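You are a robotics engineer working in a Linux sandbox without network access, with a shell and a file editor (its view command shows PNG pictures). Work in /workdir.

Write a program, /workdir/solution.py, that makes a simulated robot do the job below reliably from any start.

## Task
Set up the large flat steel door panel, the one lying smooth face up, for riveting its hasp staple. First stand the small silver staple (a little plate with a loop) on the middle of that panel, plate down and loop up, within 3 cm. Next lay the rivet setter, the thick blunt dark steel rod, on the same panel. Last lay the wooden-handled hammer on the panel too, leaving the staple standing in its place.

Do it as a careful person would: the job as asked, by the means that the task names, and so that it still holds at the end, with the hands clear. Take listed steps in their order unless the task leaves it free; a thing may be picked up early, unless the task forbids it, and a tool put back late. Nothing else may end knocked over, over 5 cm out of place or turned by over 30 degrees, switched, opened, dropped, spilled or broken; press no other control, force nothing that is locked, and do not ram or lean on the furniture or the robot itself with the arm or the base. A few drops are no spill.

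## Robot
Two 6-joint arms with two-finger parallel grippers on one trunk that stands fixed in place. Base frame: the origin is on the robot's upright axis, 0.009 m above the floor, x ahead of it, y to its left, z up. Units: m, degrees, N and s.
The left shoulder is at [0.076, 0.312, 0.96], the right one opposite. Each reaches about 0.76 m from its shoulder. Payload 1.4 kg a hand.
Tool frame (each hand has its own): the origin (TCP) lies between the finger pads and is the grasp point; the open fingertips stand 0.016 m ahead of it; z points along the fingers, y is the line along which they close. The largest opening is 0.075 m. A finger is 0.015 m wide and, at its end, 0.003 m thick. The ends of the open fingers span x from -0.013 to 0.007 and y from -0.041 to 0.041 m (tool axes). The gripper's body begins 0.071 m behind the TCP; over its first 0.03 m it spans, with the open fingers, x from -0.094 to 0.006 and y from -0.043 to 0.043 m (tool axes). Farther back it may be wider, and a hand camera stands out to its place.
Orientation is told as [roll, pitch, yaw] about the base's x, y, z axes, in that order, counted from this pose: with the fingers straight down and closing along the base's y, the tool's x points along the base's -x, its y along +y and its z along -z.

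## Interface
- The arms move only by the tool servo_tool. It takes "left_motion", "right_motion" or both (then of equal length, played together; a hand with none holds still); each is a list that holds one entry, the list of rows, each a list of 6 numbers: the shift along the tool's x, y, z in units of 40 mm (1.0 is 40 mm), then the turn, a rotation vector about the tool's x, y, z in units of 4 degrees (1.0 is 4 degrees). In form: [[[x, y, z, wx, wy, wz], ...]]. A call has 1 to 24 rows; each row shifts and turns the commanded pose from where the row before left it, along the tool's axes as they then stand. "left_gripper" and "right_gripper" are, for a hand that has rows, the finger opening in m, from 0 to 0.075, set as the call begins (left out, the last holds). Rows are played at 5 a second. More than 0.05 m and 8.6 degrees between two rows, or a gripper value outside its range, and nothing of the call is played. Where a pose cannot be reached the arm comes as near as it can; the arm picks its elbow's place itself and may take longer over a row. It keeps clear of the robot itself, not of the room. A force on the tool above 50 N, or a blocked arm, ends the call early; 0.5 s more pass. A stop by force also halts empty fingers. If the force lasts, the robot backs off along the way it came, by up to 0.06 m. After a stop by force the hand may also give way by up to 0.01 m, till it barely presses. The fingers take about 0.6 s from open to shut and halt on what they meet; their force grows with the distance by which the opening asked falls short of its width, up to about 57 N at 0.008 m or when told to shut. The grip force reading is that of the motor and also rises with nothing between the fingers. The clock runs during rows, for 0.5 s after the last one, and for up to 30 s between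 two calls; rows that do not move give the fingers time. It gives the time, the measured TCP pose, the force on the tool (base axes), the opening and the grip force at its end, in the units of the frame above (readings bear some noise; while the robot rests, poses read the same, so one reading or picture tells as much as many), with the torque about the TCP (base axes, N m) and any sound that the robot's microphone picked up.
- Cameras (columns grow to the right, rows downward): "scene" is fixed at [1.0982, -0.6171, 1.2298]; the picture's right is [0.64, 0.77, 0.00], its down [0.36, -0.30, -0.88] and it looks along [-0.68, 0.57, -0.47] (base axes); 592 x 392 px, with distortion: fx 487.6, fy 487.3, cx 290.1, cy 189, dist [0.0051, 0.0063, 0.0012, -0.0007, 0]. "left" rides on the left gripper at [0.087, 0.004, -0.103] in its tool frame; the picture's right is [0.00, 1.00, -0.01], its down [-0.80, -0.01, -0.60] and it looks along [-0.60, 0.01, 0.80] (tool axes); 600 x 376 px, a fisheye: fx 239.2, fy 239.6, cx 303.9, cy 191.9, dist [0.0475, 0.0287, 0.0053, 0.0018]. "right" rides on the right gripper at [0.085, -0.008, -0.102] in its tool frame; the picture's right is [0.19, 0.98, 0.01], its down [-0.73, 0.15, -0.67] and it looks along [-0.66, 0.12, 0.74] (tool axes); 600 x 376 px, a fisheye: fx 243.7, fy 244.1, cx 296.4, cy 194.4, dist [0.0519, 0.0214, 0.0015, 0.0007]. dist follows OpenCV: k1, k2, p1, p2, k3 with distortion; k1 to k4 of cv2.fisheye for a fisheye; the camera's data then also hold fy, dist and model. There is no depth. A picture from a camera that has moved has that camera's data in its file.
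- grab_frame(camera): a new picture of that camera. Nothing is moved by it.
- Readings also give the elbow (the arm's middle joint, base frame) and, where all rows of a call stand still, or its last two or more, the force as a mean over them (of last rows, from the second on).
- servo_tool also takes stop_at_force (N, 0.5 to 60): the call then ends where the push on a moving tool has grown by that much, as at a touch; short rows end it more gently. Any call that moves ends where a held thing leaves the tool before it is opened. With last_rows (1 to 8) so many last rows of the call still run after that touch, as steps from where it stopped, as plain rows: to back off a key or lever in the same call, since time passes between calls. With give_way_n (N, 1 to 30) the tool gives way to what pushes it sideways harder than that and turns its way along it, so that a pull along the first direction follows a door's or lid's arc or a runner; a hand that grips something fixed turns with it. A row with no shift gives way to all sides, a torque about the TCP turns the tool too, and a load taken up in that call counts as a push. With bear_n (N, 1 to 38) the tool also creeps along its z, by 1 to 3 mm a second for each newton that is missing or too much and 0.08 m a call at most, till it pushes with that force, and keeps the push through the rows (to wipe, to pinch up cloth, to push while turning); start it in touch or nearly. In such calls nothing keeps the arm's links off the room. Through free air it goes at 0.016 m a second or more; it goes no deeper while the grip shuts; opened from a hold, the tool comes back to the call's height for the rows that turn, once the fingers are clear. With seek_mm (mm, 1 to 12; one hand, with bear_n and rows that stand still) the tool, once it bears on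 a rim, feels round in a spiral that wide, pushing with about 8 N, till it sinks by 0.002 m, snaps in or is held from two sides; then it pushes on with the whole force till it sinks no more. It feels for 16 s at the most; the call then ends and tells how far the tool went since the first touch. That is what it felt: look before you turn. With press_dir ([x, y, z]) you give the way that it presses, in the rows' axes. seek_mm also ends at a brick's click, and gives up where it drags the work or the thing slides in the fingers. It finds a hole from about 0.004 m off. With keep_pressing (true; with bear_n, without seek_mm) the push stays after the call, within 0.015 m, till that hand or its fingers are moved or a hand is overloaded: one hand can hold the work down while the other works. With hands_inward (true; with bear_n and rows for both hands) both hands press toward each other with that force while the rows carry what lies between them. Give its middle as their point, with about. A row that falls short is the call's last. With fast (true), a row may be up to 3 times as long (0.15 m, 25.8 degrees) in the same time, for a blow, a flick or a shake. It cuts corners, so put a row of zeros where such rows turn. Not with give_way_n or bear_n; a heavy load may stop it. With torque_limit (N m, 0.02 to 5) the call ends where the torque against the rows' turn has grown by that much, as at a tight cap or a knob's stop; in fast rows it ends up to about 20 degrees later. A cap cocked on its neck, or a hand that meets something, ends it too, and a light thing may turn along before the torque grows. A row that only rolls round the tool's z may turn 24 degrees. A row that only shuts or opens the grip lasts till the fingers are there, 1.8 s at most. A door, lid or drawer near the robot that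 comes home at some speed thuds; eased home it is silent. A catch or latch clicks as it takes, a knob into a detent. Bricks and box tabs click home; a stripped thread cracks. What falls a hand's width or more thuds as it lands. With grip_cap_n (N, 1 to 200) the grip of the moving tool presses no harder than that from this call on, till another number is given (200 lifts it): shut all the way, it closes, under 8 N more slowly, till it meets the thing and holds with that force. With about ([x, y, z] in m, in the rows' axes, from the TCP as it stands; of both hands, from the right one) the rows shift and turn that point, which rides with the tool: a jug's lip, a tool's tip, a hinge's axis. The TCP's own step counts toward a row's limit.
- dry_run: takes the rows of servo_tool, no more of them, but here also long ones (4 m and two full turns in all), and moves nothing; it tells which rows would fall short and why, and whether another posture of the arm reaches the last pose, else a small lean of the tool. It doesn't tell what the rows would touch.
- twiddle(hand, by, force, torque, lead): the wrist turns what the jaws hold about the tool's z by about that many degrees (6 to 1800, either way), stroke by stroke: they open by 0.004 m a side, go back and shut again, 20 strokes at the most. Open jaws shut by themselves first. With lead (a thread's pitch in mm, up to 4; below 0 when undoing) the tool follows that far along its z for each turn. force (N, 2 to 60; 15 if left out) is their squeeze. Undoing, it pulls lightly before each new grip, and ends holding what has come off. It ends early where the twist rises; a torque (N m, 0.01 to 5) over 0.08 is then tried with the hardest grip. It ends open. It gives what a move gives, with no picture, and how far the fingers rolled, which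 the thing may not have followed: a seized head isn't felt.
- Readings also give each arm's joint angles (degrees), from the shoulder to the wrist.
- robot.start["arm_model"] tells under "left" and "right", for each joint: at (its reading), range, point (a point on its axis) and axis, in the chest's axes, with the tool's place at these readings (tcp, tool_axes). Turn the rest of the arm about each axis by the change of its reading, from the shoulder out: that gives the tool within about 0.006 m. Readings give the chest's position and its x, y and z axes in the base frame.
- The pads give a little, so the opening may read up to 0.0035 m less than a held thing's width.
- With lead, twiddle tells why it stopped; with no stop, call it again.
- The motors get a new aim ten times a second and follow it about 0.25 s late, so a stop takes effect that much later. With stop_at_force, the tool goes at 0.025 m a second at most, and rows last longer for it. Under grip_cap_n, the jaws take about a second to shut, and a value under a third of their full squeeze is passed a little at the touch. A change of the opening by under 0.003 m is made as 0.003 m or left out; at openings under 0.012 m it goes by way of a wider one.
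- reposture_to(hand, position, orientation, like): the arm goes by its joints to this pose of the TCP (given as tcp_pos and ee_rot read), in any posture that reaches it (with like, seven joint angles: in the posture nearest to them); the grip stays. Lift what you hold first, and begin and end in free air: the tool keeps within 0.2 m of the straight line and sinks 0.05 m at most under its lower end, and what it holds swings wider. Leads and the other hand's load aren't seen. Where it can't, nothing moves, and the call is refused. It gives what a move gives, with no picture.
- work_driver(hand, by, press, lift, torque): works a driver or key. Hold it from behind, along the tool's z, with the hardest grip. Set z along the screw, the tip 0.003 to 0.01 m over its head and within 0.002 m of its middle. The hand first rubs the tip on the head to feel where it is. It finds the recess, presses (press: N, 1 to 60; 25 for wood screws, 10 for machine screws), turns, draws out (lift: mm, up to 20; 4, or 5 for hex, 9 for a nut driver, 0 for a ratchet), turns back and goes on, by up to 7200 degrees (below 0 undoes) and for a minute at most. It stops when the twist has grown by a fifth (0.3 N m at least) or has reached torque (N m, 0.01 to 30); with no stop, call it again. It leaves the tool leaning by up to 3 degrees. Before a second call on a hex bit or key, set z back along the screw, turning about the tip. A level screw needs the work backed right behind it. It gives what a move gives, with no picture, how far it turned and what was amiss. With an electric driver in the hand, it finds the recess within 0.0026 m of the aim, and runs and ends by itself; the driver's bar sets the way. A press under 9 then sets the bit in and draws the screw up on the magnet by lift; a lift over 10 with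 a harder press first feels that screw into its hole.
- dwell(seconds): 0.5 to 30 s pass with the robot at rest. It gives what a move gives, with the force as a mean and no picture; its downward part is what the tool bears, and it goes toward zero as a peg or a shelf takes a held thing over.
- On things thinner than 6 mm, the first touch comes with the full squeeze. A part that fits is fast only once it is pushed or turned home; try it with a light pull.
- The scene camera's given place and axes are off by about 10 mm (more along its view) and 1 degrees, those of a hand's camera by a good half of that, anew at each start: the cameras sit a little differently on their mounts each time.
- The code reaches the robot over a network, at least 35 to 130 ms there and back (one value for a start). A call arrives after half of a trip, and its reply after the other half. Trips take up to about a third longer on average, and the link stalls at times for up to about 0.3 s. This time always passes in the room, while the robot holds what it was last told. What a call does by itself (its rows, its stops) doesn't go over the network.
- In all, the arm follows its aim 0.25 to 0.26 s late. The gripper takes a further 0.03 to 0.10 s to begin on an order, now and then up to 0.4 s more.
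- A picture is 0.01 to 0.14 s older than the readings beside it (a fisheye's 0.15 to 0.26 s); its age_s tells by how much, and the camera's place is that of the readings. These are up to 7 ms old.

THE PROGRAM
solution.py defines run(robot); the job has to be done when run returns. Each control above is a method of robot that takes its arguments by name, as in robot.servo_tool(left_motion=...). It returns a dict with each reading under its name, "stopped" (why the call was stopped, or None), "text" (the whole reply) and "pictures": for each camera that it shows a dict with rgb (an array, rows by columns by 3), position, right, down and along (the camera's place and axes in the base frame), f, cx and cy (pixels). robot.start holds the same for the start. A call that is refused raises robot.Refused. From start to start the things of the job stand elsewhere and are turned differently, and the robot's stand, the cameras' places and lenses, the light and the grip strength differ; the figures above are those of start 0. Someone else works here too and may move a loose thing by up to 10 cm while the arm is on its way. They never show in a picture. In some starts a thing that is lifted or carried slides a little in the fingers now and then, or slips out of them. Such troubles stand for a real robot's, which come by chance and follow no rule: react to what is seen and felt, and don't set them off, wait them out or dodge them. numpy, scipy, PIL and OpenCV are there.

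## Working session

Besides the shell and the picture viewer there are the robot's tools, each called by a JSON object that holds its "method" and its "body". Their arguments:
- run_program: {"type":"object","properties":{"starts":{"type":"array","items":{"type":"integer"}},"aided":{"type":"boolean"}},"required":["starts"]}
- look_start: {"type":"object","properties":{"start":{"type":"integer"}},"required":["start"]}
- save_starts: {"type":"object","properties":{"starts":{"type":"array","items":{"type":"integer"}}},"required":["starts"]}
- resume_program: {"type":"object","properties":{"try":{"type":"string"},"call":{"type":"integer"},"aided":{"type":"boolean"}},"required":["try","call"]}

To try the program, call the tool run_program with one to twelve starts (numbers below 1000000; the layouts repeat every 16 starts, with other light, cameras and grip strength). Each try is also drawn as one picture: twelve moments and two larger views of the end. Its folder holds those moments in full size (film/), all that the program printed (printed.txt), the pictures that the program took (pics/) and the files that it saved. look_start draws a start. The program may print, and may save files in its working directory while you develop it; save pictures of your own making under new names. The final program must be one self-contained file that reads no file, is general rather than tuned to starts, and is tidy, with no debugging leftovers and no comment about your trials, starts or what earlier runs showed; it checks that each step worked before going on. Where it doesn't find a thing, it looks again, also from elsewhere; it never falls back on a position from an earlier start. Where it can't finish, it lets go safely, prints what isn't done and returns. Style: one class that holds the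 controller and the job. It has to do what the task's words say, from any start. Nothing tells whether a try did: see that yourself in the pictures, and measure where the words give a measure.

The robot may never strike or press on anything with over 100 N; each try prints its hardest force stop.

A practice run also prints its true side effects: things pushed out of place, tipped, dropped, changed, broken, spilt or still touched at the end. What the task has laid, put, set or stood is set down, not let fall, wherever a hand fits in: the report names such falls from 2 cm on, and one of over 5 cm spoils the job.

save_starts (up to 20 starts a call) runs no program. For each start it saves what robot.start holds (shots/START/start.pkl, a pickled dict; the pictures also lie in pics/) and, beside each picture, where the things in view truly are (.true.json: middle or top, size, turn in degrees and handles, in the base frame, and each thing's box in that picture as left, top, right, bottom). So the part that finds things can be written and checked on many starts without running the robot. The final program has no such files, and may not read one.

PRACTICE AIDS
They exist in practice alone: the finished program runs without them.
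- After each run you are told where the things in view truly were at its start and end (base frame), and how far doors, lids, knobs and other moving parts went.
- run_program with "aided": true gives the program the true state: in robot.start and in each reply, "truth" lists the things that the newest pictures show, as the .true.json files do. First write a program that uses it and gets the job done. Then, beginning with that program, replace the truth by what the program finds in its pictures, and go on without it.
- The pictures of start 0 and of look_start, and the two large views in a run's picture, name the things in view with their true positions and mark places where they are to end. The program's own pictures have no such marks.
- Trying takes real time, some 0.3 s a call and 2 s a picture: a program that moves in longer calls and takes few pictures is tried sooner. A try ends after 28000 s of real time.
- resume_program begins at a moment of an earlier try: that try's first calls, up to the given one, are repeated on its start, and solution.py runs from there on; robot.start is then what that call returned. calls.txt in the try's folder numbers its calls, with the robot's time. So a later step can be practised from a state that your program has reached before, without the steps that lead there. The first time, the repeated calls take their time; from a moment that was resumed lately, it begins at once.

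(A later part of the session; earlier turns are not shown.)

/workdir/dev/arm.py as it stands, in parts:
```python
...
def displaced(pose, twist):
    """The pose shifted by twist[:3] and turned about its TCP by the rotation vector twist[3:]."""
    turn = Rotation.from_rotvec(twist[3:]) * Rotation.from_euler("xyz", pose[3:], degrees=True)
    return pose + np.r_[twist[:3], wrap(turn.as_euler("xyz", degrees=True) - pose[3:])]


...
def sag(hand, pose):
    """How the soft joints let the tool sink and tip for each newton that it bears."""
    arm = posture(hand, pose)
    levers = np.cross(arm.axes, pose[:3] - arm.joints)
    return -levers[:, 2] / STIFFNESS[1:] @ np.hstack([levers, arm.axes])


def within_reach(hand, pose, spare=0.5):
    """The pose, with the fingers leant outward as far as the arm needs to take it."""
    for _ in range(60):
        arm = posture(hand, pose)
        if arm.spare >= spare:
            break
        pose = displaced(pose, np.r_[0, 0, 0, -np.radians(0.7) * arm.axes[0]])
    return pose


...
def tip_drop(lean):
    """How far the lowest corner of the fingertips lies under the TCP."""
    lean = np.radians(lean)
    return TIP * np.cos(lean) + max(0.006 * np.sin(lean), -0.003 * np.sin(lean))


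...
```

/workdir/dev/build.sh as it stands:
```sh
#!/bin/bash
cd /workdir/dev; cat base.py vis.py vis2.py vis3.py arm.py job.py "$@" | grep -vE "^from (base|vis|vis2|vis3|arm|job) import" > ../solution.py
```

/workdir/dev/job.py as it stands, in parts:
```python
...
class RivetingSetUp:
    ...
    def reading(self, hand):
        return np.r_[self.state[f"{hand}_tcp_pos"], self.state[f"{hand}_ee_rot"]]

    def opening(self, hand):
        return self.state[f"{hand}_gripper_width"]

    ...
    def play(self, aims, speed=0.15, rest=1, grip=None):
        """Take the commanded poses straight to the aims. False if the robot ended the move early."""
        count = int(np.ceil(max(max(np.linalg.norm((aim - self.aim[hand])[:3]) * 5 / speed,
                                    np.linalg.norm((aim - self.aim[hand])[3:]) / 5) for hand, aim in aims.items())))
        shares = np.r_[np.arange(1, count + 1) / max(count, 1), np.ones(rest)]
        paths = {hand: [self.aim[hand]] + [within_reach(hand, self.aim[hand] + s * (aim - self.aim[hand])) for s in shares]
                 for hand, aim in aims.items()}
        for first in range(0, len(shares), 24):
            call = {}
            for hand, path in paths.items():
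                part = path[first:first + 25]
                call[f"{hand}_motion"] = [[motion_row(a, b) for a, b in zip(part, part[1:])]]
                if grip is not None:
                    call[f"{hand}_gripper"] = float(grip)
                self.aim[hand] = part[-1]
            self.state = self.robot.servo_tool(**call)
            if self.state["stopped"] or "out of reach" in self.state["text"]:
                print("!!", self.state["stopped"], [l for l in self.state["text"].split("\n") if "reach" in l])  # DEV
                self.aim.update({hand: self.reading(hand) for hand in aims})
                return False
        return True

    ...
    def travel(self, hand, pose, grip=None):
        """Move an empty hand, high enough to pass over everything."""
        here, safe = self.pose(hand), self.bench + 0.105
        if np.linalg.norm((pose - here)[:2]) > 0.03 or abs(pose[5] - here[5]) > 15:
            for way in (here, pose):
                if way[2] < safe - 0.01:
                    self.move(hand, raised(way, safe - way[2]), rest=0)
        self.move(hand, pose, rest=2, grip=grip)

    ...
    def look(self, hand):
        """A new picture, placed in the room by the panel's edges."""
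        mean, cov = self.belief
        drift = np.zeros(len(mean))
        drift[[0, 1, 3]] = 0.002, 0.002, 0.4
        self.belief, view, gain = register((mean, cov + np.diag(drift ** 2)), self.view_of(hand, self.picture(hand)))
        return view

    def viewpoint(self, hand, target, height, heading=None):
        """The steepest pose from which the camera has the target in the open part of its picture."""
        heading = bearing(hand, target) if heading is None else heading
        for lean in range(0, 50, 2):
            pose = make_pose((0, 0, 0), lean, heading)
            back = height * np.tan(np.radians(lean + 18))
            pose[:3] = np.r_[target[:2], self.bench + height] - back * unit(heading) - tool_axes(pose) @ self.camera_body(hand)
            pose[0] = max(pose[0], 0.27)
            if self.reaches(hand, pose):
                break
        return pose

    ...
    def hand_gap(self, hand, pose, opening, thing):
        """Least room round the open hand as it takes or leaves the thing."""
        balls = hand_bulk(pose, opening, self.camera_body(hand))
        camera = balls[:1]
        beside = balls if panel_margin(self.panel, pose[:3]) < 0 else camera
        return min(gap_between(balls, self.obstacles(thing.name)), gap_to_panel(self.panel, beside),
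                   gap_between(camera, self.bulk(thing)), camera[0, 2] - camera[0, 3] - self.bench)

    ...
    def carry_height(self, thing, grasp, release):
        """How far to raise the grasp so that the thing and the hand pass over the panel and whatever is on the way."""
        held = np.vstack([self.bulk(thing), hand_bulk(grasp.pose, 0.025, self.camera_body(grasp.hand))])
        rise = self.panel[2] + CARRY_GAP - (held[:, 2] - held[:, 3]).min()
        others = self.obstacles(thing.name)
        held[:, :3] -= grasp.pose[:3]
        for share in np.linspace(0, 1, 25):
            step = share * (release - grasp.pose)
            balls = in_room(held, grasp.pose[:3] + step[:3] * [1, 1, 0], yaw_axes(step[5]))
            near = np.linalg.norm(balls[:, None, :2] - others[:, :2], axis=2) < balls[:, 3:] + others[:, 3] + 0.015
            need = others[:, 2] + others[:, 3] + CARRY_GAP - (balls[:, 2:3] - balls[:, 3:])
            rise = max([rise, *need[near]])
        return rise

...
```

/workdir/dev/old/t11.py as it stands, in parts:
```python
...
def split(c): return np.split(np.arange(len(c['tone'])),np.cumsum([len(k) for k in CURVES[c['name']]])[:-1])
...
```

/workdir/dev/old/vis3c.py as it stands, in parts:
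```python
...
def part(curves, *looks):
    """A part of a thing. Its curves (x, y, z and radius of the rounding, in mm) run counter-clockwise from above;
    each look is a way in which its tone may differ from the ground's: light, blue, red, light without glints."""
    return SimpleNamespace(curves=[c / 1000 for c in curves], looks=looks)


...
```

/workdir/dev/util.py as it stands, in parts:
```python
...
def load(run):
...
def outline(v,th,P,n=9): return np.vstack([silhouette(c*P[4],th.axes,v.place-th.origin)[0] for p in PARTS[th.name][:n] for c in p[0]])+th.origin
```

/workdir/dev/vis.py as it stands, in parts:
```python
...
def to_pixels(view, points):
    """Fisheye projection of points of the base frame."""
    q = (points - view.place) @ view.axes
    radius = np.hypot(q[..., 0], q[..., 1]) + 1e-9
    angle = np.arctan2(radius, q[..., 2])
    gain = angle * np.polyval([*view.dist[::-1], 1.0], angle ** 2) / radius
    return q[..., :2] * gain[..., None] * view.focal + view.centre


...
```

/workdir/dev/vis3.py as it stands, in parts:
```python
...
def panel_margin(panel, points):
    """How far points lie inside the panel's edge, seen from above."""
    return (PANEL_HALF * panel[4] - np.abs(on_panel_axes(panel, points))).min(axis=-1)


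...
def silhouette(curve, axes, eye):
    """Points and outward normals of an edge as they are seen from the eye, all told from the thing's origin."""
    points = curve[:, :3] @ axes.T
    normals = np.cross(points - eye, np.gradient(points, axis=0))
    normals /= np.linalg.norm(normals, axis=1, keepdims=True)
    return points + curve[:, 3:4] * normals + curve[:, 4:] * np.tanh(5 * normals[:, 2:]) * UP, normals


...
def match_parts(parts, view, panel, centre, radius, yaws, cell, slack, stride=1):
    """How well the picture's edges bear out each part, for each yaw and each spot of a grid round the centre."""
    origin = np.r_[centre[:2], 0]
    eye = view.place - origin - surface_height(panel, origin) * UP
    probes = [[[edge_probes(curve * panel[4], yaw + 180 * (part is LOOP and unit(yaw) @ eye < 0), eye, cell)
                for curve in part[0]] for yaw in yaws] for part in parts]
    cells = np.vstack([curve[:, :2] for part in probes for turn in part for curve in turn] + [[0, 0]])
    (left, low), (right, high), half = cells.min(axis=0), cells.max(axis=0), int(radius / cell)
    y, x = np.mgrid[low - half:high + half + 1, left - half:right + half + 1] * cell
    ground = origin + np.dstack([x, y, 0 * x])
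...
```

```bash
cd /workdir && cat > dev/t16.py <<'E'
import re,glob,numpy as np
R={}
for f in sorted(glob.glob('runs/00[67]_*/printed.txt')):
    cur=None;last=None
    for l in open(f):
        m=re.match(r' truth (\w+) \[(.*?)\]',l)
        if m:
            z=float(m[2].split(',')[2])
            if cur and 'held' in cur and cur['n']==m[1]:
                if abs(cur['held']-cur['z0'])>1e-4: R.setdefault(cur['n'],[]).append((round(cur['off']),round((cur['held']-cur['z0']-cur['rise'])*1e3-cur['off'])))
                cur=None
            last=z
        m=re.match(r'(staple|setter|hammer) (left|right) cost .* rise (\S+)',l)
        if m: cur=dict(n=m[1],rise=float(m[3]),z0=last)
        m=re.match(r'\s+bear off \[(.*?)\]',l)
        if m: cur['off']=float(m[1].split()[2])
        m=re.match(r'\s+held \[(.*?)\]',l)
        if m: cur['held']=float(m[1].split(',')[2])
for n,r in R.items(): print(n,'off',sorted(a for a,b in r),'\n   true-reckoned',sorted(b for a,b in r))
E
python3 dev/t16.py
```

```text
staple off [-15, -6, -5, -2, -1, -1, 0, 0, 0, 0, 0, 1, 1, 1, 2, 2, 2, 2, 2, 2, 2, 3, 3, 3, 4, 4, 5, 11, 12, 12, 13] 
   true-reckoned [-14, -8, -6, -5, -5, -4, -4, -4, -3, -3, -3, -2, -2, -2, -1, -1, -1, -1, -1, -1, 0, 0, 0, 0, 0, 2, 2, 3, 3, 4, 6]
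setter off [-4, -2, -2, 0, 0, 0, 0, 0, 1, 1, 2, 6, 6, 6, 6, 6, 7, 8, 8, 9, 10, 10, 10, 11, 11, 13, 14, 16, 16, 16, 18] 
   true-reckoned [-24, -7, -6, -6, -4, -3, -3, -3, -3, -3, -2, -2, -2, -2, -1, -1, -1, -1, -1, -1, -1, -1, -1, -1, 0, 0, 1, 1, 1, 2, 2]
hammer off [-1, 0, 0, 0, 0, 1, 1, 1, 1, 1, 1, 1, 2, 2, 2, 4, 5, 5, 6, 8, 9, 9, 9, 10, 10, 11, 11] 
   true-reckoned [-4, -4, -3, -3, -2, -2, -2, -1, -1, -1, -1, -1, -1, -1, -1, -1, 0, 0, 0, 1, 1, 1, 2, 2, 4, 4, 4]
```

```bash
cd /workdir && grep -n -B4 -A14 "left the tool" runs/007_start12/printed.txt | cut -c1-200 | head -48; grep -h '!!' runs/00[4-7]*/printed.txt | cut -c1-250 | sort | uniq -c
```

```text
44-   bear off [ -5.9  -0.4 -10.7   0.7   1.6  -0.3] lag [-13.3   0.6 -24.3] w 0.0207 load 6.0
45-   bear off [-5.3 -0.1 -8.3  0.6  1.5 -0.2] lag [-15.4   1.  -27. ] w 0.0207 load 7.6
46-   bear off [-2.7 -0.4 -4.4  0.4  1.  -0.2] lag [-15.5   0.7 -28.1] w 0.0207 load 8.7
47-   bear off [-1.  -0.8 -0.8  0.2  0.5 -0.1] lag [-15.7   0.3 -27.9] w 0.0207 load 8.9
48:!! stopped in row 5 (right hand): the held thing left the tool; the commanded pose is now the measured one []
49-FAILED
50- truth hammer [0.44, -0.299, 0.769] 15.0 2 panel [0.51, 0.038, 0.773] [  0.51    0.038   0.785 -86.769   1.047]
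51- truth hammer [0.44, -0.299, 0.769] 15.0 2 panel [0.51, 0.038, 0.773] [  0.511   0.036   0.786 -86.869   1.047]
52-hammer right cost 1.7 gap 0.026 rise 0.042 [ 0.515 -0.279  0.776  0.    -8.    15.   ] [  0.494  -0.092   0.805   0.     -8.    -56.869] spot [ 0.52  -0.131  0.786] -57 0.3s
53-   down off [ 1.3 -0.4  1.8 -0.2 -0.2  0.1] lag [3.2 1.3 6.9] w 0.052 load 0.0
54-   settled off [ 1.3 -0.4  1.8 -0.2 -0.2  0.1] lag [3.2 1.3 6.9] w 0.052 load 0.0
55-   shut off [ 2.  -0.8  1.8 -0.6 -0.2  0.2] lag [ 0.7 -0.5  0. ] w 0.0207 load 0.0
56-   bear off [ -4.5  -0.8 -10.9  -0.1   1.6   0.1] lag [-10.2  -0.4 -24.1] w 0.0207 load 6.0
57-   bear off [-3.6 -0.4 -7.7 -0.1  1.3  0.2] lag [-11.4  -0.  -25.8] w 0.0207 load 7.6
58-   bear off [-3.4 -0.5 -3.3 -0.   1.   0.1] lag [-13.3  -0.2 -26.4] w 0.0207 load 8.4
59-   bear off [-2.3 -0.7 -1.2 -0.1  0.9  0.1] lag [-13.4  -0.5 -26.9] w 0.0207 load 8.8
60-   bear off [-1.3  0.6  3.7  0.5  0.7  0.3] lag [-12.3  -1.8 -23. ] w 0.0207 load 7.8
61-   bear off [ 2.2  2.1 12.6  1.5 -0.1  0. ] lag [ -7.2  -2.5 -12.2] w 0.0207 load 6.2
62-   bear off [ 2.1 -0.3  9.1  0.9  0.7  0.1] lag [ -5.3  -5.5 -12.1] w 0.0207 load 4.6
--
74-   bear off [-1.6 -0.1 -6.6 -0.8  0.4 -0. ] lag [ -8.6  -5.  -26.6] w 0.0207 load 7.4
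75-   bear off [-1.2  0.5 -2.5 -0.7  0.5 -0. ] lag [ -9.9  -5.8 -27.7] w 0.0207 load 7.9
76-   bear off [ 0.1  1.9  0.9 -0.1  0.9 -0.2] lag [ -9.6  -3.7 -22.5] w 0.0207 load 7.7
77-   bear off [ 0.1  2.3  0.8 -0.1  0.6 -0.3] lag [ -9.3  -1.6 -19. ] w 0.0207 load 7.4
78:!! stopped in row 4 (right hand): the held thing left the tool; the commanded pose is now the measured one []
79-FAILED
80- truth hammer [0.375, -0.213, 0.801] -24.0 13 panel [0.51, 0.038, 0.773] [  0.51    0.037   0.786 -86.827   1.044]
81- truth hammer [0.375, -0.213, 0.801] -24.0 13 panel [0.51, 0.038, 0.773] [  0.511   0.036   0.786 -87.065   1.044]
82-hammer right cost 5.3 gap -0.004 rise 0.042 [  0.446  -0.245   0.777   0.     -8.    -24.   ] [  0.427  -0.3     0.776   0.     -8.    -26.095] spot [ 0.469 -0.32   0.757] -26 0.0s
83-   down off [ 0.3  0.2  1.2 -0.  -0.1 -0. ] lag [ 2.1 -0.8  5.6] w 0.0513 load 0.0
84-   settled off [ 0.3  0.2  1.2 -0.  -0.1 -0. ] lag [ 2.1 -0.8  5.6] w 0.0513 load 0.0
85-   shut off [ 0.5 -0.   1.4 -0.1 -0.2 -0.1] lag [ 0.2 -0.3  0.2] w 0.0197 load 0.0
86-   bear off [-7.1 -1.1 -9.6 -0.9  1.4 -0. ] lag [-12.3  -2.1 -19.4] w 0.0197 load 5.9
87-   bear off [-6.1 -0.7 -7.  -0.6  1.3 -0. ] lag [-13.2  -2.2 -20.5] w 0.0197 load 7.5
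88-   bear off [-3.1 -0.2 -2.1 -0.3  1.1 -0.1] lag [-12.1  -2.2 -19.3] w 0.0197 load 8.3
89-   bear off [ 0.   0.5  1.4 -0.2  0.4 -0.3] lag [ -9.7  -0.3 -15.5] w 0.0197 load 7.7
90-   held [0.357, -0.265, 0.843] -26.0 14 foot over panel 0.011
91-   near off [ 2.7  0.6 14.7  0.5 -0.5  0. ] lag [-7.4 -0.2 -4.5] w 0.0197 load 7.7
92-   step off [-2.9  0.2  4.5 -0.4  0.5  0.1] lag [-0.9  0.8  7.5] w 0.0197 load 0.0
      1 !! None ["left hand out of reach, approached as far as the arm can: row 2 (row 2: the arm can't take that pose from this posture; short by 0.006 m and 0.0 degrees)"]
      1 !! None ["left hand out of reach, approached as far as the arm can: row 2 (row 2: the arm can't take that pose from this posture; short by 0.008 m and 0.0 degrees)"]
      1 !! None ["right hand out of reach, approached as far as the arm can: row 1 (row 1: the arm can't take that pose from this posture; short by 0.005 m and 0.0 degrees)"]
      1 !! None ["right hand out of reach, approached as far as the arm can: row 3 (row 3: the arm can't take that pose from this posture; short by 0.013 m and 0.0 degrees)"]
      1 !! None ['left hand out of reach, approached as far as the arm can: row 1 (row 1: the arm is stretched; short by 0.011 m and 0.0 degrees)']
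      1 !! None ['left hand out of reach, approached as far as the arm can: row 1 (row 1: the arm is stretched; short by 0.012 m and 0.0 degrees)']
      1 !! None ['left hand out of reach, approached as far as the arm can: row 1 (row 1: the arm is stretched; short by 0.014 m and 0.0 degrees)']
      1 !! None ['right hand out of reach, approached as far as the arm can: row 1 (row 1: the arm is stretched; short by 0.004 m and 0.0 degrees)']
      2 !! None ['right hand out of reach, approached as far as the arm can: row 1 (row 1: the arm is stretched; short by 0.012 m and 0.0 degrees)']
      1 !! stopped in row 2 (left hand): the held thing left the tool; the commanded pose is now the measured one []
      1 !! stopped in row 3 (right hand): the held thing left the tool; the commanded pose is now the measured one []
      1 !! stopped in row 4 (left hand): the held thing left the tool; the commanded pose is now the measured one []
      1 !! stopped in row 4 (right hand): the held thing left the tool; the commanded pose is now the measured one []
      1 !! stopped in row 5 (right hand): the held thing left the tool; the commanded pose is now the measured one []
      1 !! stopped in row 6 (left hand): the held thing left the tool; the commanded pose is now the measured one []
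      1 !! stopped in row 6 (right hand): the held thing left the tool; the commanded pose is now the measured one []
      1 !! stopped in row 7 (right hand): the held thing left the tool; the commanded pose is now the measured one []
```

```bash
cd /workdir && grep -c "out of reach" runs/00[4-7]*/printed.txt | grep -v ':0'; grep -n -B3 -A8 "out of reach" runs/00[67]*/printed.txt | cut -c1-230 | head -50; python3 - <<'E'
import pickle
d=pickle.load(open('/workdir/shots/0/start.pkl','rb')); print(d.keys()); print(d['text'][-600:] if 'text' in d else '')
E
```

```text
runs/004_start0/printed.txt:4
runs/004_start6/printed.txt:6
dict_keys(['stopped', 'text', 't', 'left_tcp_pos', 'left_ee_rot', 'left_wrist_force', 'left_torque', 'left_gripper_width', 'left_gripper_force', 'left_joint angles', 'left_elbow', 'right_tcp_pos', 'right_ee_rot', 'right_wrist_force', 'right_torque', 'right_gripper_width', 'right_gripper_force', 'right_joint angles', 'right_elbow', 'chest position', 'chest axes', 'pictures', 'arm_model'])
ce: [-0.4, 0.1, 0.2]
left_torque: [0.03, -0.03, 0.03]
left_gripper_width: 0.0749
left_gripper_force: 0.0
left_joint angles: [-37.9, 5.2, 0.0, 103.3, 71.3, 90.3, -37.7]
left_elbow: [0.0951, 0.327, 1.2229]
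right_tcp_pos: [0.318, -0.0986, 0.9785]
right_ee_rot: [0.5, 0.1, 0.3]
right_wrist_force: [-0.5, -0.6, -0.2]
right_torque: [-0.03, 0.0, 0.01]
right_gripper_width: 0.0749
right_gripper_force: 0.0
right_joint angles: [33.5, 19.9, 0.0, 81.4, 78.4, 89.5, 33.2]
right_elbow: [0.152, -0.2391, 1.2079]
chest position: [0.0, -0.0001, 0.9601]
chest axes: [[1.0, 0.0, 0.0], [0.0, 1.0, 0.0], [0.0, 0.0, 1.0]]
```

```bash
cd /workdir && grep -n -B1 -A3 "out of reach" runs/004_start0/printed.txt | cut -c1-260 | head -30; sed -n 1,60p dev/aided.py | grep -n -A22 "def play" ; ls runs/003_start0; grep -n "reach" runs/003_start0/printed.txt | cut -c1-400 | head
```

```text
16-shut left lag [-0.8 -0.8 -3.   0.1  0.3  0.1] [ 0.576  0.33   0.731  0.1   -9.7    0.1  ] F [-3.7, 0.0, 0.9] w 0.0234 57.1
17:!! None ["left hand out of reach, approached as far as the arm can: row 2 (row 2: the arm can't take that pose from this posture; short by 0.006 m and 0.0 degrees)"]
18:!! None ["left hand out of reach, approached as far as the arm can: row 2 (row 2: the arm can't take that pose from this posture; short by 0.008 m and 0.0 degrees)"]
19-lift left lag [0. 0. 0. 0. 0. 0.] [ 0.584  0.33   0.793  0.    -9.     0.1  ] F [-3.4, -0.7, -2.1] w 0.0234 57.2
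20-   truth [[0.577, 0.331, 0.727], -90.0, 87]
21-over left lag [ -6.4   3.1 -13.4   0.6   1.9  -0.4] [ 0.503  0.166  0.765  0.6   -8.1   -0.4  ] F [4.5, -1.6, -5.3] w 0.0234 56.9
--
33-over right lag [-14.5  -3.4 -20.1  -0.7   3.4   0.8] [  0.59   -0.14    0.781  -0.7   -18.6     0.8  ] F [-9.6, -3.3, -4.7] w 0.0196 57.1
34:!! None ["right hand out of reach, approached as far as the arm can: row 1 (row 1: the arm can't take that pose from this posture; short by 0.005 m and 0.0 degrees)"]
35-   truth [[0.52, -0.136, 0.774], -4.0, 5]
36-touch 0.0026 right lag [ 2.2  1.1 12.6  0.3 -0.5  0. ] [  0.603  -0.138   0.767  -0.4   -19.      0.5  ] F [-3.3, -0.7, -1.4] w 0.0196 57.1
37-eased right lag [ 2.6  1.5  2.8  0.3 -0.5  0. ] [  0.603  -0.137   0.768  -0.4   -19.      0.5  ] F [0.9, -0.1, -4.5] w 0.0196 56.6
38-open right lag [11.4  2.4 16.3  0.8 -2.7 -0.4] [  0.612  -0.136   0.781   0.1   -21.2     0.1  ] F [2.0, 0.8, -0.7] w 0.0648 0.0
39:!! None ["right hand out of reach, approached as far as the arm can: row 3 (row 3: the arm can't take that pose from this posture; short by 0.013 m and 0.0 degrees)"]
40-   truth [[0.523, -0.134, 0.754], -5.0, 2] goal [ 0.604 -0.137]
41-                                                                                                                                                                                                                                                                 
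17:    def play(s, aims, speed=.12, rest=1, grip=None, **kw):
18-        n = 0
19-        for h, a in aims.items():
20-            n = max(n, np.linalg.norm((a - s.aim[h])[:3]) / speed * 5, np.linalg.norm((a - s.aim[h])[3:]) / 6)
21-        n = int(np.ceil(n))
22-        sh = np.r_[np.linspace(0, 1, n + 1) if n else [1], np.ones(rest)]
23-        paths = {h: s.aim[h] + sh[:, None] * (a - s.aim[h]) for h, a in aims.items()}
24-        for i in range(0, len(sh) - 1, 24):
25-            args = dict(kw)
26-            for h, path in paths.items():
27-                part = path[i:i + 25]; rows = []
28-                for a, b in zip(part, part[1:]):
29-                    R = tool_axes(a)
30-                    rows.append(np.r_[R.T @ (b - a)[:3] / .04, Rotation.from_matrix(R.T @ tool_axes(b)).as_rotvec(degrees=True) / 4].tolist())
31-                args[h + '_motion'] = [rows]; s.aim[h] = part[-1]
32-                if grip is not None: args[h + '_gripper'] = grip
33-            s.state = s.robot.servo_tool(**args)
34-            if s.state['stopped'] or 'out of reach' in s.state['text']:
35-                print('!!', s.state['stopped'], [l for l in s.state['text'].split('\n') if 'reach' in l])
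36-                for h in aims: s.aim[h] = s.pose(h)
37-                return False
38-        return True
39-    def move(s, h, goal, tol=None, **kw):
calls.txt
film
film.png
log.pkl
pics
printed.txt
solution.py
20:right hand out of reach, approached as far as the arm can: row 2 (row 2: joint 4 at its end (1 is at the shoulder); short by 0.004 m and 0.0 degrees)
99:{'stopped': None, 'text': 'left hand would fall short: row 1 (row 1: joint 4 at its end (1 is at the shoulder); short by 0.281 m and 0.0 degrees; no clear posture reaches the last pose from here)', 'left hand would fall short': 'row 1 (row 1: joint 4 at its end (1 is at the shoulder); short by 0.281 m and 0.0 degrees; no clear posture reaches the last pose from here)', 'truth': [{'name': 'hasp 
```

```bash
cd /workdir && grep -n -B14 -A6 "t104\| 104 foot" runs/007_start15/printed.txt | cut -c1-200
```

```text
77-   near off [ 3.6 -1.1 12.6 -0.1 -0.9  0. ] lag [-15.8   3.1  -9.6] w 0.0224 load 5.3
78-   step off [-5.5  1.5  1.9  0.3  0.9 -0.1] lag [-2.9  0.8  5. ] w 0.0224 load 0.0
79-   step off [-5.5  1.5  1.7  0.3  0.9 -0.1] lag [-2.9  0.8  7.8] w 0.0224 load 0.0
80- truth hammer [0.357, -0.396, 0.812] 3.0 4 panel [0.548, 0.001, 0.822] [  0.547   0.005   0.839 -85.343   1.133]
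81- truth setter [0.548, 0.185, 0.853] -90.0 87 panel [0.548, 0.001, 0.822] [  0.554   0.003   0.839 -85.371   1.131]
82-setter left cost 0.3 gap 0.107 rise 0.013 [  0.545   0.185   0.86    0.     -8.    -10.   ] [ 0.471  0.382  0.828  0.    -8.    72.086] spot [0.472 0.385 0.807] 72 0.0s
83-   down off [-1.3 -0.9  1.1  0.2  0.  -0.1] lag [-1.9 -2.7 -9. ] w 0.0517 load 0.0
84-   settled off [-1.3 -0.9  1.1  0.2  0.  -0.1] lag [-1.9 -2.7 -9. ] w 0.0517 load 0.0
85-   shut off [-1.2 -0.6  0.1  0.6  0.1 -0.3] lag [ 0.1  0.1 -1. ] w 0.0258 load 0.0
86-   bear off [ 3.3 -0.8  3.1  0.1 -1.  -0.3] lag [ -3.2  -0.1 -12.5] w 0.0258 load 3.6
87-   bear off [  0.6  -2.8 -10.8   0.3   0.8  -1. ] lag [ -5.   -2.1 -22.9] w 0.0258 load 5.2
88-   bear off [ 3.7 -3.2 -1.4 -0.5 -0.4 -0.6] lag [ -4.8  -2.7 -17.6] w 0.0224 load 5.6
89-   bear off [ 5.3 -2.4 -3.6 -0.4 -0.  -0.5] lag [ -4.2  -2.4 -20. ] w 0.0224 load 6.6
90-   bear off [ 7.3 -1.3 -0.3 -0.8 -0.  -0.7] lag [ -4.2  -2.4 -19. ] w 0.0224 load 6.7
91:   held [0.489, 0.379, 0.842] -27.0 104 foot over panel -0.033
92-   near off [12.2  0.3 23.8 -2.7 -1.2 -0.4] lag [-1.2 -1.8  1.6] w 0.0218 load 6.7
93-!! stopped in row 4 (left hand): the held thing left the tool; the commanded pose is now the measured one []
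94-   step off [11.1 -0.7 27.1 -3.  -1.1  0.1] lag [ 0.3 -0.4  2.8] w 0.0 load 0.0
95-   step off [11.2 -0.5 26.9 -3.1 -1.2  0.1] lag [ 0.4 -0.2  5.6] w 0.0 load 0.0
96-   step off [12.6 -1.  26.6 -3.5 -1.1  0.2] lag [ 1.8 -0.6  8.4] w 0.0 load 0.0
97- truth setter [0.496, 0.38, 0.82] -15.0 87 panel [0.548, 0.001, 0.822] [  0.554   0.001   0.839 -84.846   1.129]
```

```bash
cd /workdir/dev && mkdir -p old/mod && cp base.py vis.py vis2.py vis3.py arm.py job.py old/mod/ && cat > main.py <<'E'
"""Sets up a steel door panel for riveting: the staple on its middle, then the rivet setter and the hammer on it.

Things are found by laying their outlines on the edges in the hand cameras' pictures. The arms' readings are some
degrees off, so each picture is first placed by the panel's outline, and a Kalman filter learns the arms' errors from that.

A pose is [x, y, z, roll, pitch, yaw]. The panel is [x, y, height of its top, yaw, scale]; all sizes grow with that scale.
"""
from functools import lru_cache
from types import SimpleNamespace

import cv2
import numpy as np
from scipy import ndimage
from scipy.linalg import block_diag
from scipy.spatial.transform import Rotation

# Geometry

UP = np.array([0.0, 0.0, 1.0])


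def wrap(angle, period=360.0):
    return (angle + period / 2) % period - period / 2


def unit(degrees):
    return np.array([np.cos(np.radians(degrees)), np.sin(np.radians(degrees)), 0.0])


def yaw_axes(degrees):
    return np.array([unit(degrees), unit(degrees + 90), UP]).T


def turn_axes(vector):
    return cv2.Rodrigues(np.asarray(vector, float))[0]


def apart(first, second):
    """Distance between two points, seen from above."""
    return np.linalg.norm(first[:2] - second[:2])


def make_pose(position, lean=0.0, heading=0.0):
    """A pose whose fingers lean away from straight down toward the heading, and close across it."""
    return np.array([*position, 0.0, -lean, heading], float)


def tool_axes(pose):
    return Rotation.from_euler("xyz", pose[3:], degrees=True).as_matrix() * [-1, 1, -1]


def raised(pose, height):
    return pose + [0, 0, height, 0, 0, 0]


def displaced(pose, twist):
    """The pose shifted by twist[:3] and turned about its TCP by the rotation vector twist[3:]."""
    turn = Rotation.from_rotvec(twist[3:]) * Rotation.from_euler("xyz", pose[3:], degrees=True)
    return pose + np.r_[twist[:3], wrap(turn.as_euler("xyz", degrees=True) - pose[3:])]


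def motion_row(start, end):
    axes = tool_axes(start)
    turn = Rotation.from_matrix(axes.T @ tool_axes(end)).as_rotvec(degrees=True)
    return np.r_[axes.T @ (end - start)[:3] / 0.04, turn / 4].tolist()


def ball_row(start, end, radius, count):
    return np.c_[np.linspace(start, end, count), np.full(count, radius)]


def in_room(balls, origin, axes, scale=1.0):
    return np.c_[scale * balls[:, :3] @ axes.T + origin, scale * balls[:, 3]]


def gap_between(first, second):
    return (np.linalg.norm(first[:, None, :3] - second[:, :3], axis=2) - first[:, 3:] - second[:, 3]).min(initial=1.0)


# The arms

HANDS = ("left", "right")
OTHER_HAND = {"left": "right", "right": "left"}
SIDE = {"left": 1, "right": -1}
SHOULDER = {hand: np.array([0.06, 0.3 * SIDE[hand], 0.96]) for hand in HANDS}
WRIST = np.array([-0.044, 0.0, -0.1663])
UPPER_ARM, FOREARM, WRIST_LINK, TIP = 0.264, 0.2522, 0.074, 0.016
STIFFNESS = np.array([80.0, 80.0, 10.0, 10.0])


def bearing(hand, point):
    reach = point[:2] - SHOULDER[hand][:2]
    return np.degrees(np.arctan2(reach[1], reach[0]))


def posture(hand, pose):
    """The arm's posture for a pose: its joints' places and axes, and the degrees to spare before a limit."""
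    axes = tool_axes(pose)
    wrist = pose[:3] + axes @ WRIST
    out, side, _ = yaw_axes(bearing(hand, wrist)).T
    pitch = np.arctan2(axes[:, 2] @ out, axes[2, 2]) % (2 * np.pi)
    shoulder = SHOULDER[hand] + 0.02 * out
    cuff = wrist - WRIST_LINK * (np.sin(pitch) * out + np.cos(pitch) * UP)
    span = cuff - shoulder
    cosine = (span @ span - UPPER_ARM ** 2 - FOREARM ** 2) / (2 * UPPER_ARM * FOREARM)
    bend = np.arccos(np.clip(cosine, -1, 1))
    swing = np.arctan2(span @ out, span[2]) - np.arctan2(FOREARM * np.sin(bend), UPPER_ARM + FOREARM * np.cos(bend))
    elbow = shoulder + UPPER_ARM * (np.sin(swing) * out + np.cos(swing) * UP)
    hinge = np.sin(pitch) * UP - np.cos(pitch) * out
    roll = np.degrees(np.arctan2(hinge @ axes[:, 1], -hinge @ axes[:, 0]))
    spare = min(101.8 - np.degrees(pitch - swing - bend), (116 - abs(roll)) / 2, (0.995 - cosine) * 70)
    return SimpleNamespace(spare=spare, joints=np.array([shoulder, elbow, cuff, wrist]), axes=np.array([side, side, side, hinge]))


def sag(hand, pose):
    """How the soft joints let the tool sink and tip for each newton that it bears."""
    arm = posture(hand, pose)
    levers = np.cross(arm.axes, pose[:3] - arm.joints)
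    return -levers[:, 2] / STIFFNESS @ np.hstack([levers, arm.axes])


def within_reach(hand, pose):
    """The pose, with the fingers leant outward as far as the arm needs to take it."""
    arm = posture(hand, pose)
    while arm.spare < 0.5:
        leant = displaced(pose, np.r_[0, 0, 0, -np.radians(0.7) * arm.axes[0]])
        spare, arm = arm.spare, posture(hand, leant)
        if arm.spare < spare + 0.05:
            break
        pose = leant
    return pose


def tip_drop(lean):
    """How far the lowest corner of the fingertips lies under the TCP."""
    return TIP * np.cos(np.radians(lean)) + 0.006 * np.sin(np.radians(lean))


def hand_bulk(pose, opening, camera):
    """The hand's camera and then its fingers, as balls."""
    balls = [[*camera, 0.012]]
    for back in (0.002, 0.012, 0.024, 0.038, 0.054, 0.072):
        radius = 0.0015 + 0.07 * back + 1.4 * back ** 2
        heel = radius - 0.003 - 0.6 * back - 9 * back ** 2
        for y in (opening / 2 + radius, -opening / 2 - radius):
            balls += list(ball_row((0.007 - radius, y, TIP - back), (heel, y, TIP - back), radius, 4))
    return in_room(np.array(balls), pose[:3], tool_axes(pose))


# Pictures

def to_pixels(view, points):
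    """Fisheye projection of points of the base frame."""
    local = (points - view.place) @ view.axes
    radius = np.hypot(local[..., 0], local[..., 1]) + 1e-9
    angle = np.arctan2(radius, local[..., 2])
    gain = angle * np.polyval([*view.dist[::-1], 1.0], angle ** 2) / radius
    return local[..., :2] * gain[..., None] * view.focal + view.centre


def project_edges(view, points, tangents):
    """Pixels of points on edges, and the edges' normals in the picture."""
    pixels = to_pixels(view, points)
    along = to_pixels(view, points + 1e-3 * tangents) - pixels
    return pixels, along[:, ::-1] * [-1, 1] / np.linalg.norm(along, axis=1, keepdims=True)


def sample(image, pixels):
    flat = np.clip(pixels, -9, 9999).astype(np.float32).reshape(-1, pixels.shape[-2], 2)
    return cv2.remap(image, flat, None, cv2.INTER_LINEAR).reshape(pixels.shape[:-1] + image.shape[2:])


def make_view(hand, picture, pose, opening, mount):
    """A picture with its camera, its tone (light, blue, red) and a mask of what the hand leaves free."""
    rgb = np.asarray(picture["rgb"], np.float32)
    axes = Rotation.from_matrix(np.array([picture[key] for key in ("right", "down", "along")]).T).as_matrix()
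    view = SimpleNamespace(hand=hand, pose=pose, opening=opening, place=picture["position"] - tool_axes(pose) @ mount, axes=axes,
                           focal=np.array([picture["f"], picture["fy"]]), dist=np.array(picture["dist"]),
                           centre=np.array([picture["cx"], picture["cy"]]))
    red, green, blue = cv2.split(np.log(cv2.GaussianBlur(rgb, (0, 0), 0.8) + 12))
    view.tone = cv2.merge([(red + green + blue) / 3, blue - (red + green) / 2, red - green])
    lit = (cv2.GaussianBlur(rgb.max(axis=2), (0, 0), 2) > 12).astype(np.uint8)
    free = cv2.fillConvexPoly(np.zeros_like(lit), cv2.convexHull(cv2.findNonZero(lit)), 1)
    sections = (TIP, -0.003, 0.003), (-0.02, -0.031, 0.010), (-0.056, -0.094, 0.028)
    hulls = [[(x, side * (opening / 2 + y), z) for z, heel, thick in pair for x in (heel, 0.007) for y in (0, thick)]
             for side in (-1, 1) for pair in (sections[:2], sections[1:])]
    across = np.linspace(-1, 1, 5) * max(opening / 2 + 0.03, 0.05)
    hulls.append([(x, y, z) for x in (-0.09, 0.007) for y in across for z in (-0.054, -0.12)])
    for hull in hulls:
        pixels = to_pixels(view, np.array(hull) @ tool_axes(pose).T + pose[:3])
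        cv2.fillConvexPoly(free, cv2.convexHull(pixels.round().astype(np.int32)), 0)
    view.free = cv2.erode(free, np.ones((9, 9), np.uint8), borderValue=0).astype(np.float32)
    return view


def shifted(view, error):
    """The view as it is if the hand is off its reading by this twist."""
    turn, tcp = turn_axes(error[3:]), view.pose[:3]
    return SimpleNamespace(**{**vars(view), "axes": turn @ view.axes, "place": tcp + error[:3] + turn @ (view.place - tcp)})


def ridges(strength, scale):
    """Thin the edge strengths along each profile to their peaks, placed to a fraction of a pixel."""
    before, after = np.roll(strength, 1, axis=1), np.roll(strength, -1, axis=1)
    peak = (strength > before) & (strength >= after) & (strength > 0)
    height = peak * strength ** 2 / (strength ** 2 + scale ** 2)
    shift = np.clip(0.5 * (after - before) / np.maximum(2 * strength - before - after, 1e-6), -0.5, 0.5)
    return (height * (1 - np.abs(shift)) + np.roll(height * np.maximum(shift, 0), 1, axis=1)
            + np.roll(height * np.maximum(-shift, 0), -1, axis=1))


def best_step(response, slopes, mean, cov, tries):
    """The step in an outline's parameters that lays the most of its points on strong edges."""
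    reach = response.shape[1] // 2
    offsets, rows, info = np.arange(-reach, reach + 1.0), np.arange(len(response)), np.linalg.inv(cov)
    steps = np.random.default_rng(0).multivariate_normal(mean, cov, tries)
    steps[0] = 0
    outer = (slopes[:, :, None] * slopes[:, None, :]).reshape(len(slopes), -1)

    def lookup(table):
        at = np.clip(steps @ slopes.T + reach, 0, 2 * reach - 1e-6)
        low = at.astype(int)
        return table[rows, low] * (low + 1 - at) + table[rows, low + 1] * (at - low)

    response = response * (np.abs(offsets) < reach - 1)
    for blur in (5.0, 3.0, 1.8, 1.0) if tries > 1 else (1.5, 1.0):
        kernel = np.exp(-0.5 * ((offsets[:, None] - offsets) / blur) ** 2)
        mass = response @ kernel
        target = (response * offsets) @ kernel / (mass + 1e-9)
        for _ in range(4):
            pull = 0.5 * lookup(mass / (mass + 0.3)) / blur ** 2
            normal = (pull @ outer).reshape(-1, *cov.shape) + info
            steps = np.linalg.solve(normal, ((pull * lookup(target)) @ slopes + info @ mean)[..., None])[..., 0]
    support = lookup(np.minimum(mass, 1))
    gain = 0.5 * np.log1p(support / 0.3).sum(axis=1) - 0.5 * (((steps - mean) @ info) * (steps - mean)).sum(axis=1)
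    best = np.argmax(gain)
    return steps[best], np.linalg.inv(normal[best]), support[best], gain[best]


def fit_outline(outline, edges, view, mean, cov, tries):
    """Fit outline(params), which gives pixels and outward normals, to the view under a Gaussian prior."""
    params = np.array(mean, float)
    nudges = np.diag(np.sqrt(np.diag(cov)) * 1e-3)
    for count, reach in ((tries, 45), (1, 8), (1, 8)):
        pixels, normals = outline(params)
        slopes = np.array([((outline(params + nudge)[0] - pixels) * normals).sum(axis=1) / nudge.sum() for nudge in nudges]).T
        profiles = pixels[:, None] + np.arange(-reach - 1, reach + 2)[:, None] * normals[:, None]
        tone, free = sample(view.tone, profiles), sample(view.free, profiles) > 0.99
        response = edges(tone[:, :-2] - tone[:, 2:]) * (free[:, :-2] & free[:, 2:])
        step, spread, support, gain = best_step(response, slopes, mean - params, cov, count)
        params = params + step
    seen = free[:, reach + 1]
    return SimpleNamespace(params=params, cov=spread, gain=gain, seen=seen.sum(), match=support[seen].sum() / max(seen.sum(), 1))


def finger_outline(view, mount):
    back = np.linspace(0.003, 0.03, 14)
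    inner = np.c_[-0.0022 - 0.77 * back, np.full(14, -0.0006), TIP - back][::-1]
    tip = np.c_[np.full(6, 0.006), np.linspace(0.0004, 0.0014, 6), np.full(6, TIP)]
    outer = np.c_[np.full(14, 0.007), 0.0017 + 0.14 * back + 1.45 * back ** 2, TIP - back]
    points, tangents, axes = [], [], tool_axes(view.pose)
    for side in (-1, 1):
        for edge in (inner, tip, outer):
            points.append((edge + [0, view.opening / 2, 0]) * [1, side, 1] + mount)
            tangents.append(-side * np.gradient(points[-1], axis=0))
    return project_edges(view, np.vstack(points) @ axes.T + view.pose[:3], np.vstack(tangents) @ axes.T)


def find_mount(shot):
    """How far the camera sits off its given place on the hand, by the open fingers in its picture."""
    view = make_view(*shot, np.zeros(3))
    view.free[:] = 1
    along = tool_axes(view.pose).T @ view.axes[:, 2]
    return fit_outline(lambda mount: finger_outline(view, mount), lambda step: ridges(-step[..., 0], 0.08), view,
                       np.zeros(3), 0.004 ** 2 * np.eye(3) + 0.007 ** 2 * np.outer(along, along), 300)


# The panel, and the arms' errors against it

PANEL_HALF = np.array([0.232, 0.147])
PANEL_THICKNESS = 0.028
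# The edges of its top as start, end and number of points. The last is the seam beside its lip.
PANEL_EDGES = (((0.2306, 0.1476, -0.0012), (-0.2336, 0.1476, -0.0012), 36),
               ((-0.2336, 0.1476, -0.0012), (-0.2336, -0.1223, -0.0012), 28),
               ((0.2306, -0.1223, -0.0012), (0.2306, 0.1476, -0.0012), 28),
               ((-0.2455, -0.147, 0), (0.2455, -0.147, 0), 36),
               ((-0.2455, -0.1223, 0), (-0.2455, -0.147, 0), 4),
               ((0.2455, -0.147, 0), (0.2455, -0.1223, 0), 4),
               ((-0.2336, -0.1223, 0), (0.2306, -0.1223, 0), 28))
PANEL_POINTS = np.vstack([np.linspace(start, end, 2 * count + 1)[1::2] for start, end, count in PANEL_EDGES])
PANEL_TANGENTS = np.vstack([[np.subtract(end, start)] * count for start, end, count in PANEL_EDGES])
SEAM = slice(-PANEL_EDGES[-1][2], None)

# An arm's error is a twist (mm, degrees) in the tool's axes, one in the arm's plane and four that grow with its posture.
ERROR_UNITS = np.r_[[1e-3] * 3, [np.pi / 180] * 3]
ARM_SPREAD = np.r_[2, 2, 1.5, 0.5, 0.5, 3, 3, 2, 2.5, 2, 2.7, 1.3,
                   [1.5, 1.5, 1.2, 0.3, 0.3, 0.3] * 2, [1.5, 5, 1.5, 0.4, 0.4, 0.4] * 2]
VIEW_SPREAD = np.array([1.5, 1.5, 1.5, 0.25, 0.25, 0.25]) * ERROR_UNITS


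def panel_middle(panel):
    return panel[:3] + yaw_axes(panel[3]) @ [-0.001, 0.005, 0]


def on_panel_axes(panel, points):
    return ((points - panel[:3]) @ yaw_axes(panel[3]))[..., :2]


def panel_margin(panel, points):
    """How far points lie inside the panel's edge, seen from above."""
    return (PANEL_HALF * panel[4] - np.abs(on_panel_axes(panel, points))).min(axis=-1)


def surface_height(panel, points):
    return panel[2] - PANEL_THICKNESS * panel[4] * (panel_margin(panel, points) < 0)


def gap_to_panel(panel, balls):
    beyond = np.c_[np.abs(on_panel_axes(panel, balls[:, :3])) - (PANEL_HALF + [0.006, 0]) * panel[4], balls[:, 2] - panel[2]]
    return (np.linalg.norm(np.maximum(beyond, 0), axis=1) + np.minimum(beyond.max(axis=1), 0) - balls[:, 3]).min()


def panel_outline(view, panel):
    axes = yaw_axes(panel[3])
    return project_edges(view, panel[4] * PANEL_POINTS @ axes.T + panel[:3], PANEL_TANGENTS @ axes.T)


def panel_edges(step):
    """The steel is lighter and bluer than the bench; the seam may show either way."""
    strength = step[..., 0] + 1.5 * step[..., 1]
    strength[SEAM] = np.abs(step[SEAM, :, 0])
    return ridges(strength, 0.06)


def panel_guesses(view, count=2):
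    """Rough places for the panel: level rectangles of its shape whose sides lie on edges of steel."""
    cell, level = 0.006, 0.8
    grid = np.arange(-0.6, 0.6, cell)
    found = []
    for yaw in np.arange(0, 180, 6.0):
        ground = [0.55, 0, level] + grid[None, :, None] * unit(yaw) + grid[:, None, None] * unit(yaw + 90)
        pixels = to_pixels(view, ground)
        free = cv2.erode(sample(view.free, pixels), np.ones((3, 3))) > 0.99
        dv, du = np.gradient(sample(view.tone, pixels) @ np.float32([1, 1.5, 0]))
        slope = np.hypot(du, dv) + 1e-6
        rises = [cv2.dilate(np.float32(np.where(free, np.maximum(rise / slope, 0) ** 6 * slope / (slope + 0.05), 0.25)), np.ones(slack))
                 for rise, slack in ((du, (1, 5)), (-du, (1, 5)), (dv, (5, 1)), (-dv, (5, 1)))]
        for height in np.arange(0.68, 0.93, 0.015):
            scale, zoom = height / 0.753, (view.place[2] - level) / (view.place[2] - height)
            a, b = np.round(np.array([0.232, 0.14]) * scale * zoom / cell).astype(int)
            score = sum(np.sqrt(np.abs(ndimage.shift(cv2.blur(rise, box), shift, order=0))) for rise, box, shift in
                        zip(rises, [(1, 2 * b)] * 2 + [(2 * a, 1)] * 2, [(0, a), (0, -a), (b, 0), (-b, 0)]))
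            spot = ground[np.unravel_index(np.argmax(score), score.shape)]
            found.append((score.max(), np.r_[view.place + (spot - view.place) / zoom, yaw, scale]))
    guesses = []
    for _, guess in sorted(found, key=lambda entry: -entry[0]):
        if len(guesses) < count and all(np.linalg.norm((guess - other)[:3]) > 0.05 or abs(wrap(guess[3] - other[3], 180)) > 13
                                        for other in guesses):
            guesses.append(guess)
    return [guess + [0, 0, 0, flip, 0] for guess in guesses for flip in (0, -180)]


def new_belief(panel):
    """Mean and covariance of the panel and both arms' errors. A larger workplace is also a higher one."""
    cov = np.diag(np.r_[0.04, 0.04, 0.02, 5, 0.03, ARM_SPREAD, ARM_SPREAD] ** 2)
    larger = np.zeros(len(cov))
    larger[[2, 4]] = 0.03, 0.04
    return np.r_[panel, np.zeros(len(cov) - 5)], cov + np.outer(larger, larger)


def error_basis(hand, pose):
    """The matrix that gives a hand's error at this pose from a belief's mean."""
    axes, reach = tool_axes(pose), pose[:3] - SHOULDER[hand]
    plane = yaw_axes(bearing(hand, pose[:3] + axes @ WRIST))
    fingers = plane.T @ axes[:, 2]
    factors = 1, (reach @ plane[:, 0] - 0.45) / 0.15, (reach[2] + 0.05) / 0.12, (fingers[0] - 0.3) / 0.25, fingers[1] / 0.25
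    own = np.hstack([block_diag(axes, axes) * ERROR_UNITS] + [block_diag(plane, plane) * ERROR_UNITS * f for f in factors])
    return np.hstack([np.zeros((6, 5)), own * (hand == "left"), own * (hand == "right")])


def register(belief, view):
    """Place a view by the panel's edges. Gives the new belief and the view, astray if the edges are not where they should be."""
    mean, cov = belief
    pick = np.vstack([np.eye(5, len(mean)), error_basis(view.hand, view.pose)])
    expected, doubt = pick @ mean, pick @ cov @ pick.T + np.diag(np.r_[np.zeros(5), VIEW_SPREAD] ** 2)
    fit = fit_outline(lambda params: panel_outline(shifted(view, params[5:]), params[:5]), panel_edges, view, expected, doubt, 200)
    telling = fit.seen >= 45 and view.place[2] - mean[2] > 0.06
    found = telling and fit.match > 0.72
    view = shifted(view, (fit.params if found else expected)[5:])
    view.gain, view.astray = fit.gain * found, telling and not found
    if found:
        gain = cov @ pick.T @ np.linalg.inv(doubt)
        belief = mean + gain @ (fit.params - expected), cov - gain @ (doubt - fit.cov) @ gain.T
    return belief, view


def register_all(panel, views):
    """How well the views bear out a guess at the panel, and the belief that they lead to."""
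    total, belief = 0.0, new_belief(panel)
    for view in views:
        belief, view = register(belief, view)
        total += view.gain
    return total, belief


# The staple, the setter and the hammer

def line(start, end, count, rounding=0.0, flat=0.0):
    """An edge of a thing, given in mm: its points, the radius of its rounding and half the height of its upright face."""
    return np.c_[np.linspace(start, end, count), np.broadcast_to(rounding, count), np.full(count, flat)] / 1000


def arc(centre, first, second, degrees, rounding=0.0):
    points = [centre + unit(angle)[:2] @ [first, second] for angle in np.linspace(*degrees, 8)]
    return np.c_[points, np.full(8, rounding), np.zeros(8)] / 1000


def both_sides(*curves):
    return [side for curve in curves for side in (curve, curve[::-1])]


def both_ends(*curves):
    return [end for curve in curves for end in (curve, curve * [-1, -1, 1, 1, 1])]


# A part is a set of edges, counter-clockwise from above, and its looks: the ways in which it may differ from what
# lies round it, as weights of light, blue, red and light without glints.
MIRROR = (-7, 7, -7, 0), (7, 7, -7, 0), (0, 12, -12, 0)
WOOD = (0, -8, 8, 0), (0, -5, 5, -3), (5, -5, 5, 0)
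GLINT = ((5, 0, 0, -5),)
PLATE = both_ends(line((10.5, 9.9, 1), (-10.5, 9.9, 1), 8), line((13.6, -7, 1), (13.6, 7, 1), 6)), MIRROR
HOLES = both_ends(arc((8.3, 0, 1), (1.8, 0, 0), (0, -1.8, 0), (0, 315))), MIRROR
LOOP = [line((0, 6.8, 4), (0, 6.8, 13), 5, 0.7), arc((0, 0, 12.3), (0, 6.8, 0), (0, 0, 6.8), (20, 160), 0.7),
        line((0, -6.8, 13), (0, -6.8, 4), 5, 0.7), arc((0, 0, 12.3), (0, 4.4, 0), (0, 0, -4.4), (20, 335), 0.7)], ((-6, 0, 0, 0),)
SHANK = (both_ends(line((29, 0, 13.5), (-29, 0, 13.5), 14, 11.6), line((38, -6, 13.5), (38, 6, 13.5), 5, 5, 7)),
         ((0, 6, -6, -2), (0, 2, -2, -7)))
STREAKS = both_sides(line((27, 0, 13.5), (-27, 0, 13.5), 12, 8)), GLINT
HEAD = both_ends(line((4, -40, 14), (4, 40, 14), 16, 9, 5), line((6, 37, 14), (-6, 37, 14), 5, 9, 3)), ((0, 3, -3, -9),)
CHEEK = both_ends(line((9.5, -13, 26), (9.5, 13, 26), 8), line((7, 16.5, 26), (-7, 16.5, 26), 5)), GLINT
HANDLE = (both_sides(line((-70, 0, 13), (-20, 0, 14), 10, 9), line((-150, 0, 11), (-80, 0, 12), 8, np.linspace(11.5, 9.8, 8)))
          + [line((-13.5, -6, 22), (-13.5, 6, 22), 5)], WOOD)
LEVEL = 0.015

# In the order of the job. A likeness over "sure" needs no second sighting, one over "likely" does. The fingers come down,
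# "opening" wide, at "grip_at" along the thing, with their tips "tip_height" over the ground; a good hold is within "widths".
MODELS = {
    "staple": SimpleNamespace(
        parts=(PLATE, LOOP, HOLES), yaws=np.arange(0, 180, 10), sure=0.75, likely=0.58,
        bulk=np.array([[x, y, 0.001, 0.001] for x in (-0.014, 0.014) for y in (-0.01, 0.01)] + [[0, 0, 0.0125, 0.0075]]),
        opening=0.026, grip_at=0.0, tip_height=0.006, widths=(0.0004, 0.02), weight=0.0),
    "setter": SimpleNamespace(
        parts=(SHANK, STREAKS), yaws=np.arange(0, 180, 7.5), sure=0.58, likely=0.47,
        bulk=ball_row((-0.029, 0, 0.0135), (0.029, 0, 0.0135), 0.0135, 6),
        opening=0.052, grip_at=0.0, tip_height=0.004, widths=(0.016, 0.036), weight=3.0),
    "hammer": SimpleNamespace(
        parts=(HEAD, HANDLE, CHEEK), yaws=np.arange(0, 360, 4), sure=0.45, likely=0.36,
        bulk=np.vstack([ball_row((0, -0.033, 0.014), (0, 0.033, 0.014), 0.014, 6),
                        ball_row((-0.02, 0, 0.014), (-0.242, 0, 0.009), 0.009, 20)]),
        opening=0.052, grip_at=-0.042, tip_height=0.003, widths=(0.013, 0.032), weight=3.8),
}


def make_thing(name, origin, yaw, likeness=0.0):
    return SimpleNamespace(name=name, model=MODELS[name], origin=np.array(origin, float), yaw=yaw, likeness=likeness)


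def in_sight(view, panel, points):
    """Whether points are in the picture, seen steeply enough, and hidden neither by the hand nor by the panel."""
    rays = points - view.place
    crossing = view.place + rays * (panel[2] - view.place[2]) / np.minimum(rays[..., 2:], -1e-3)
    hidden = (points[..., 2] < panel[2] - 0.006) & (panel_margin(panel, crossing) > 0)
    return (sample(view.free, to_pixels(view, points)) > 0.99) & ~hidden


def steepness(view, points):
    """The sine of the angle at which the camera looks down on the points."""
    rays = view.place - points
    return rays[..., 2] / np.linalg.norm(rays, axis=-1)


def silhouette(curve, axes, eye):
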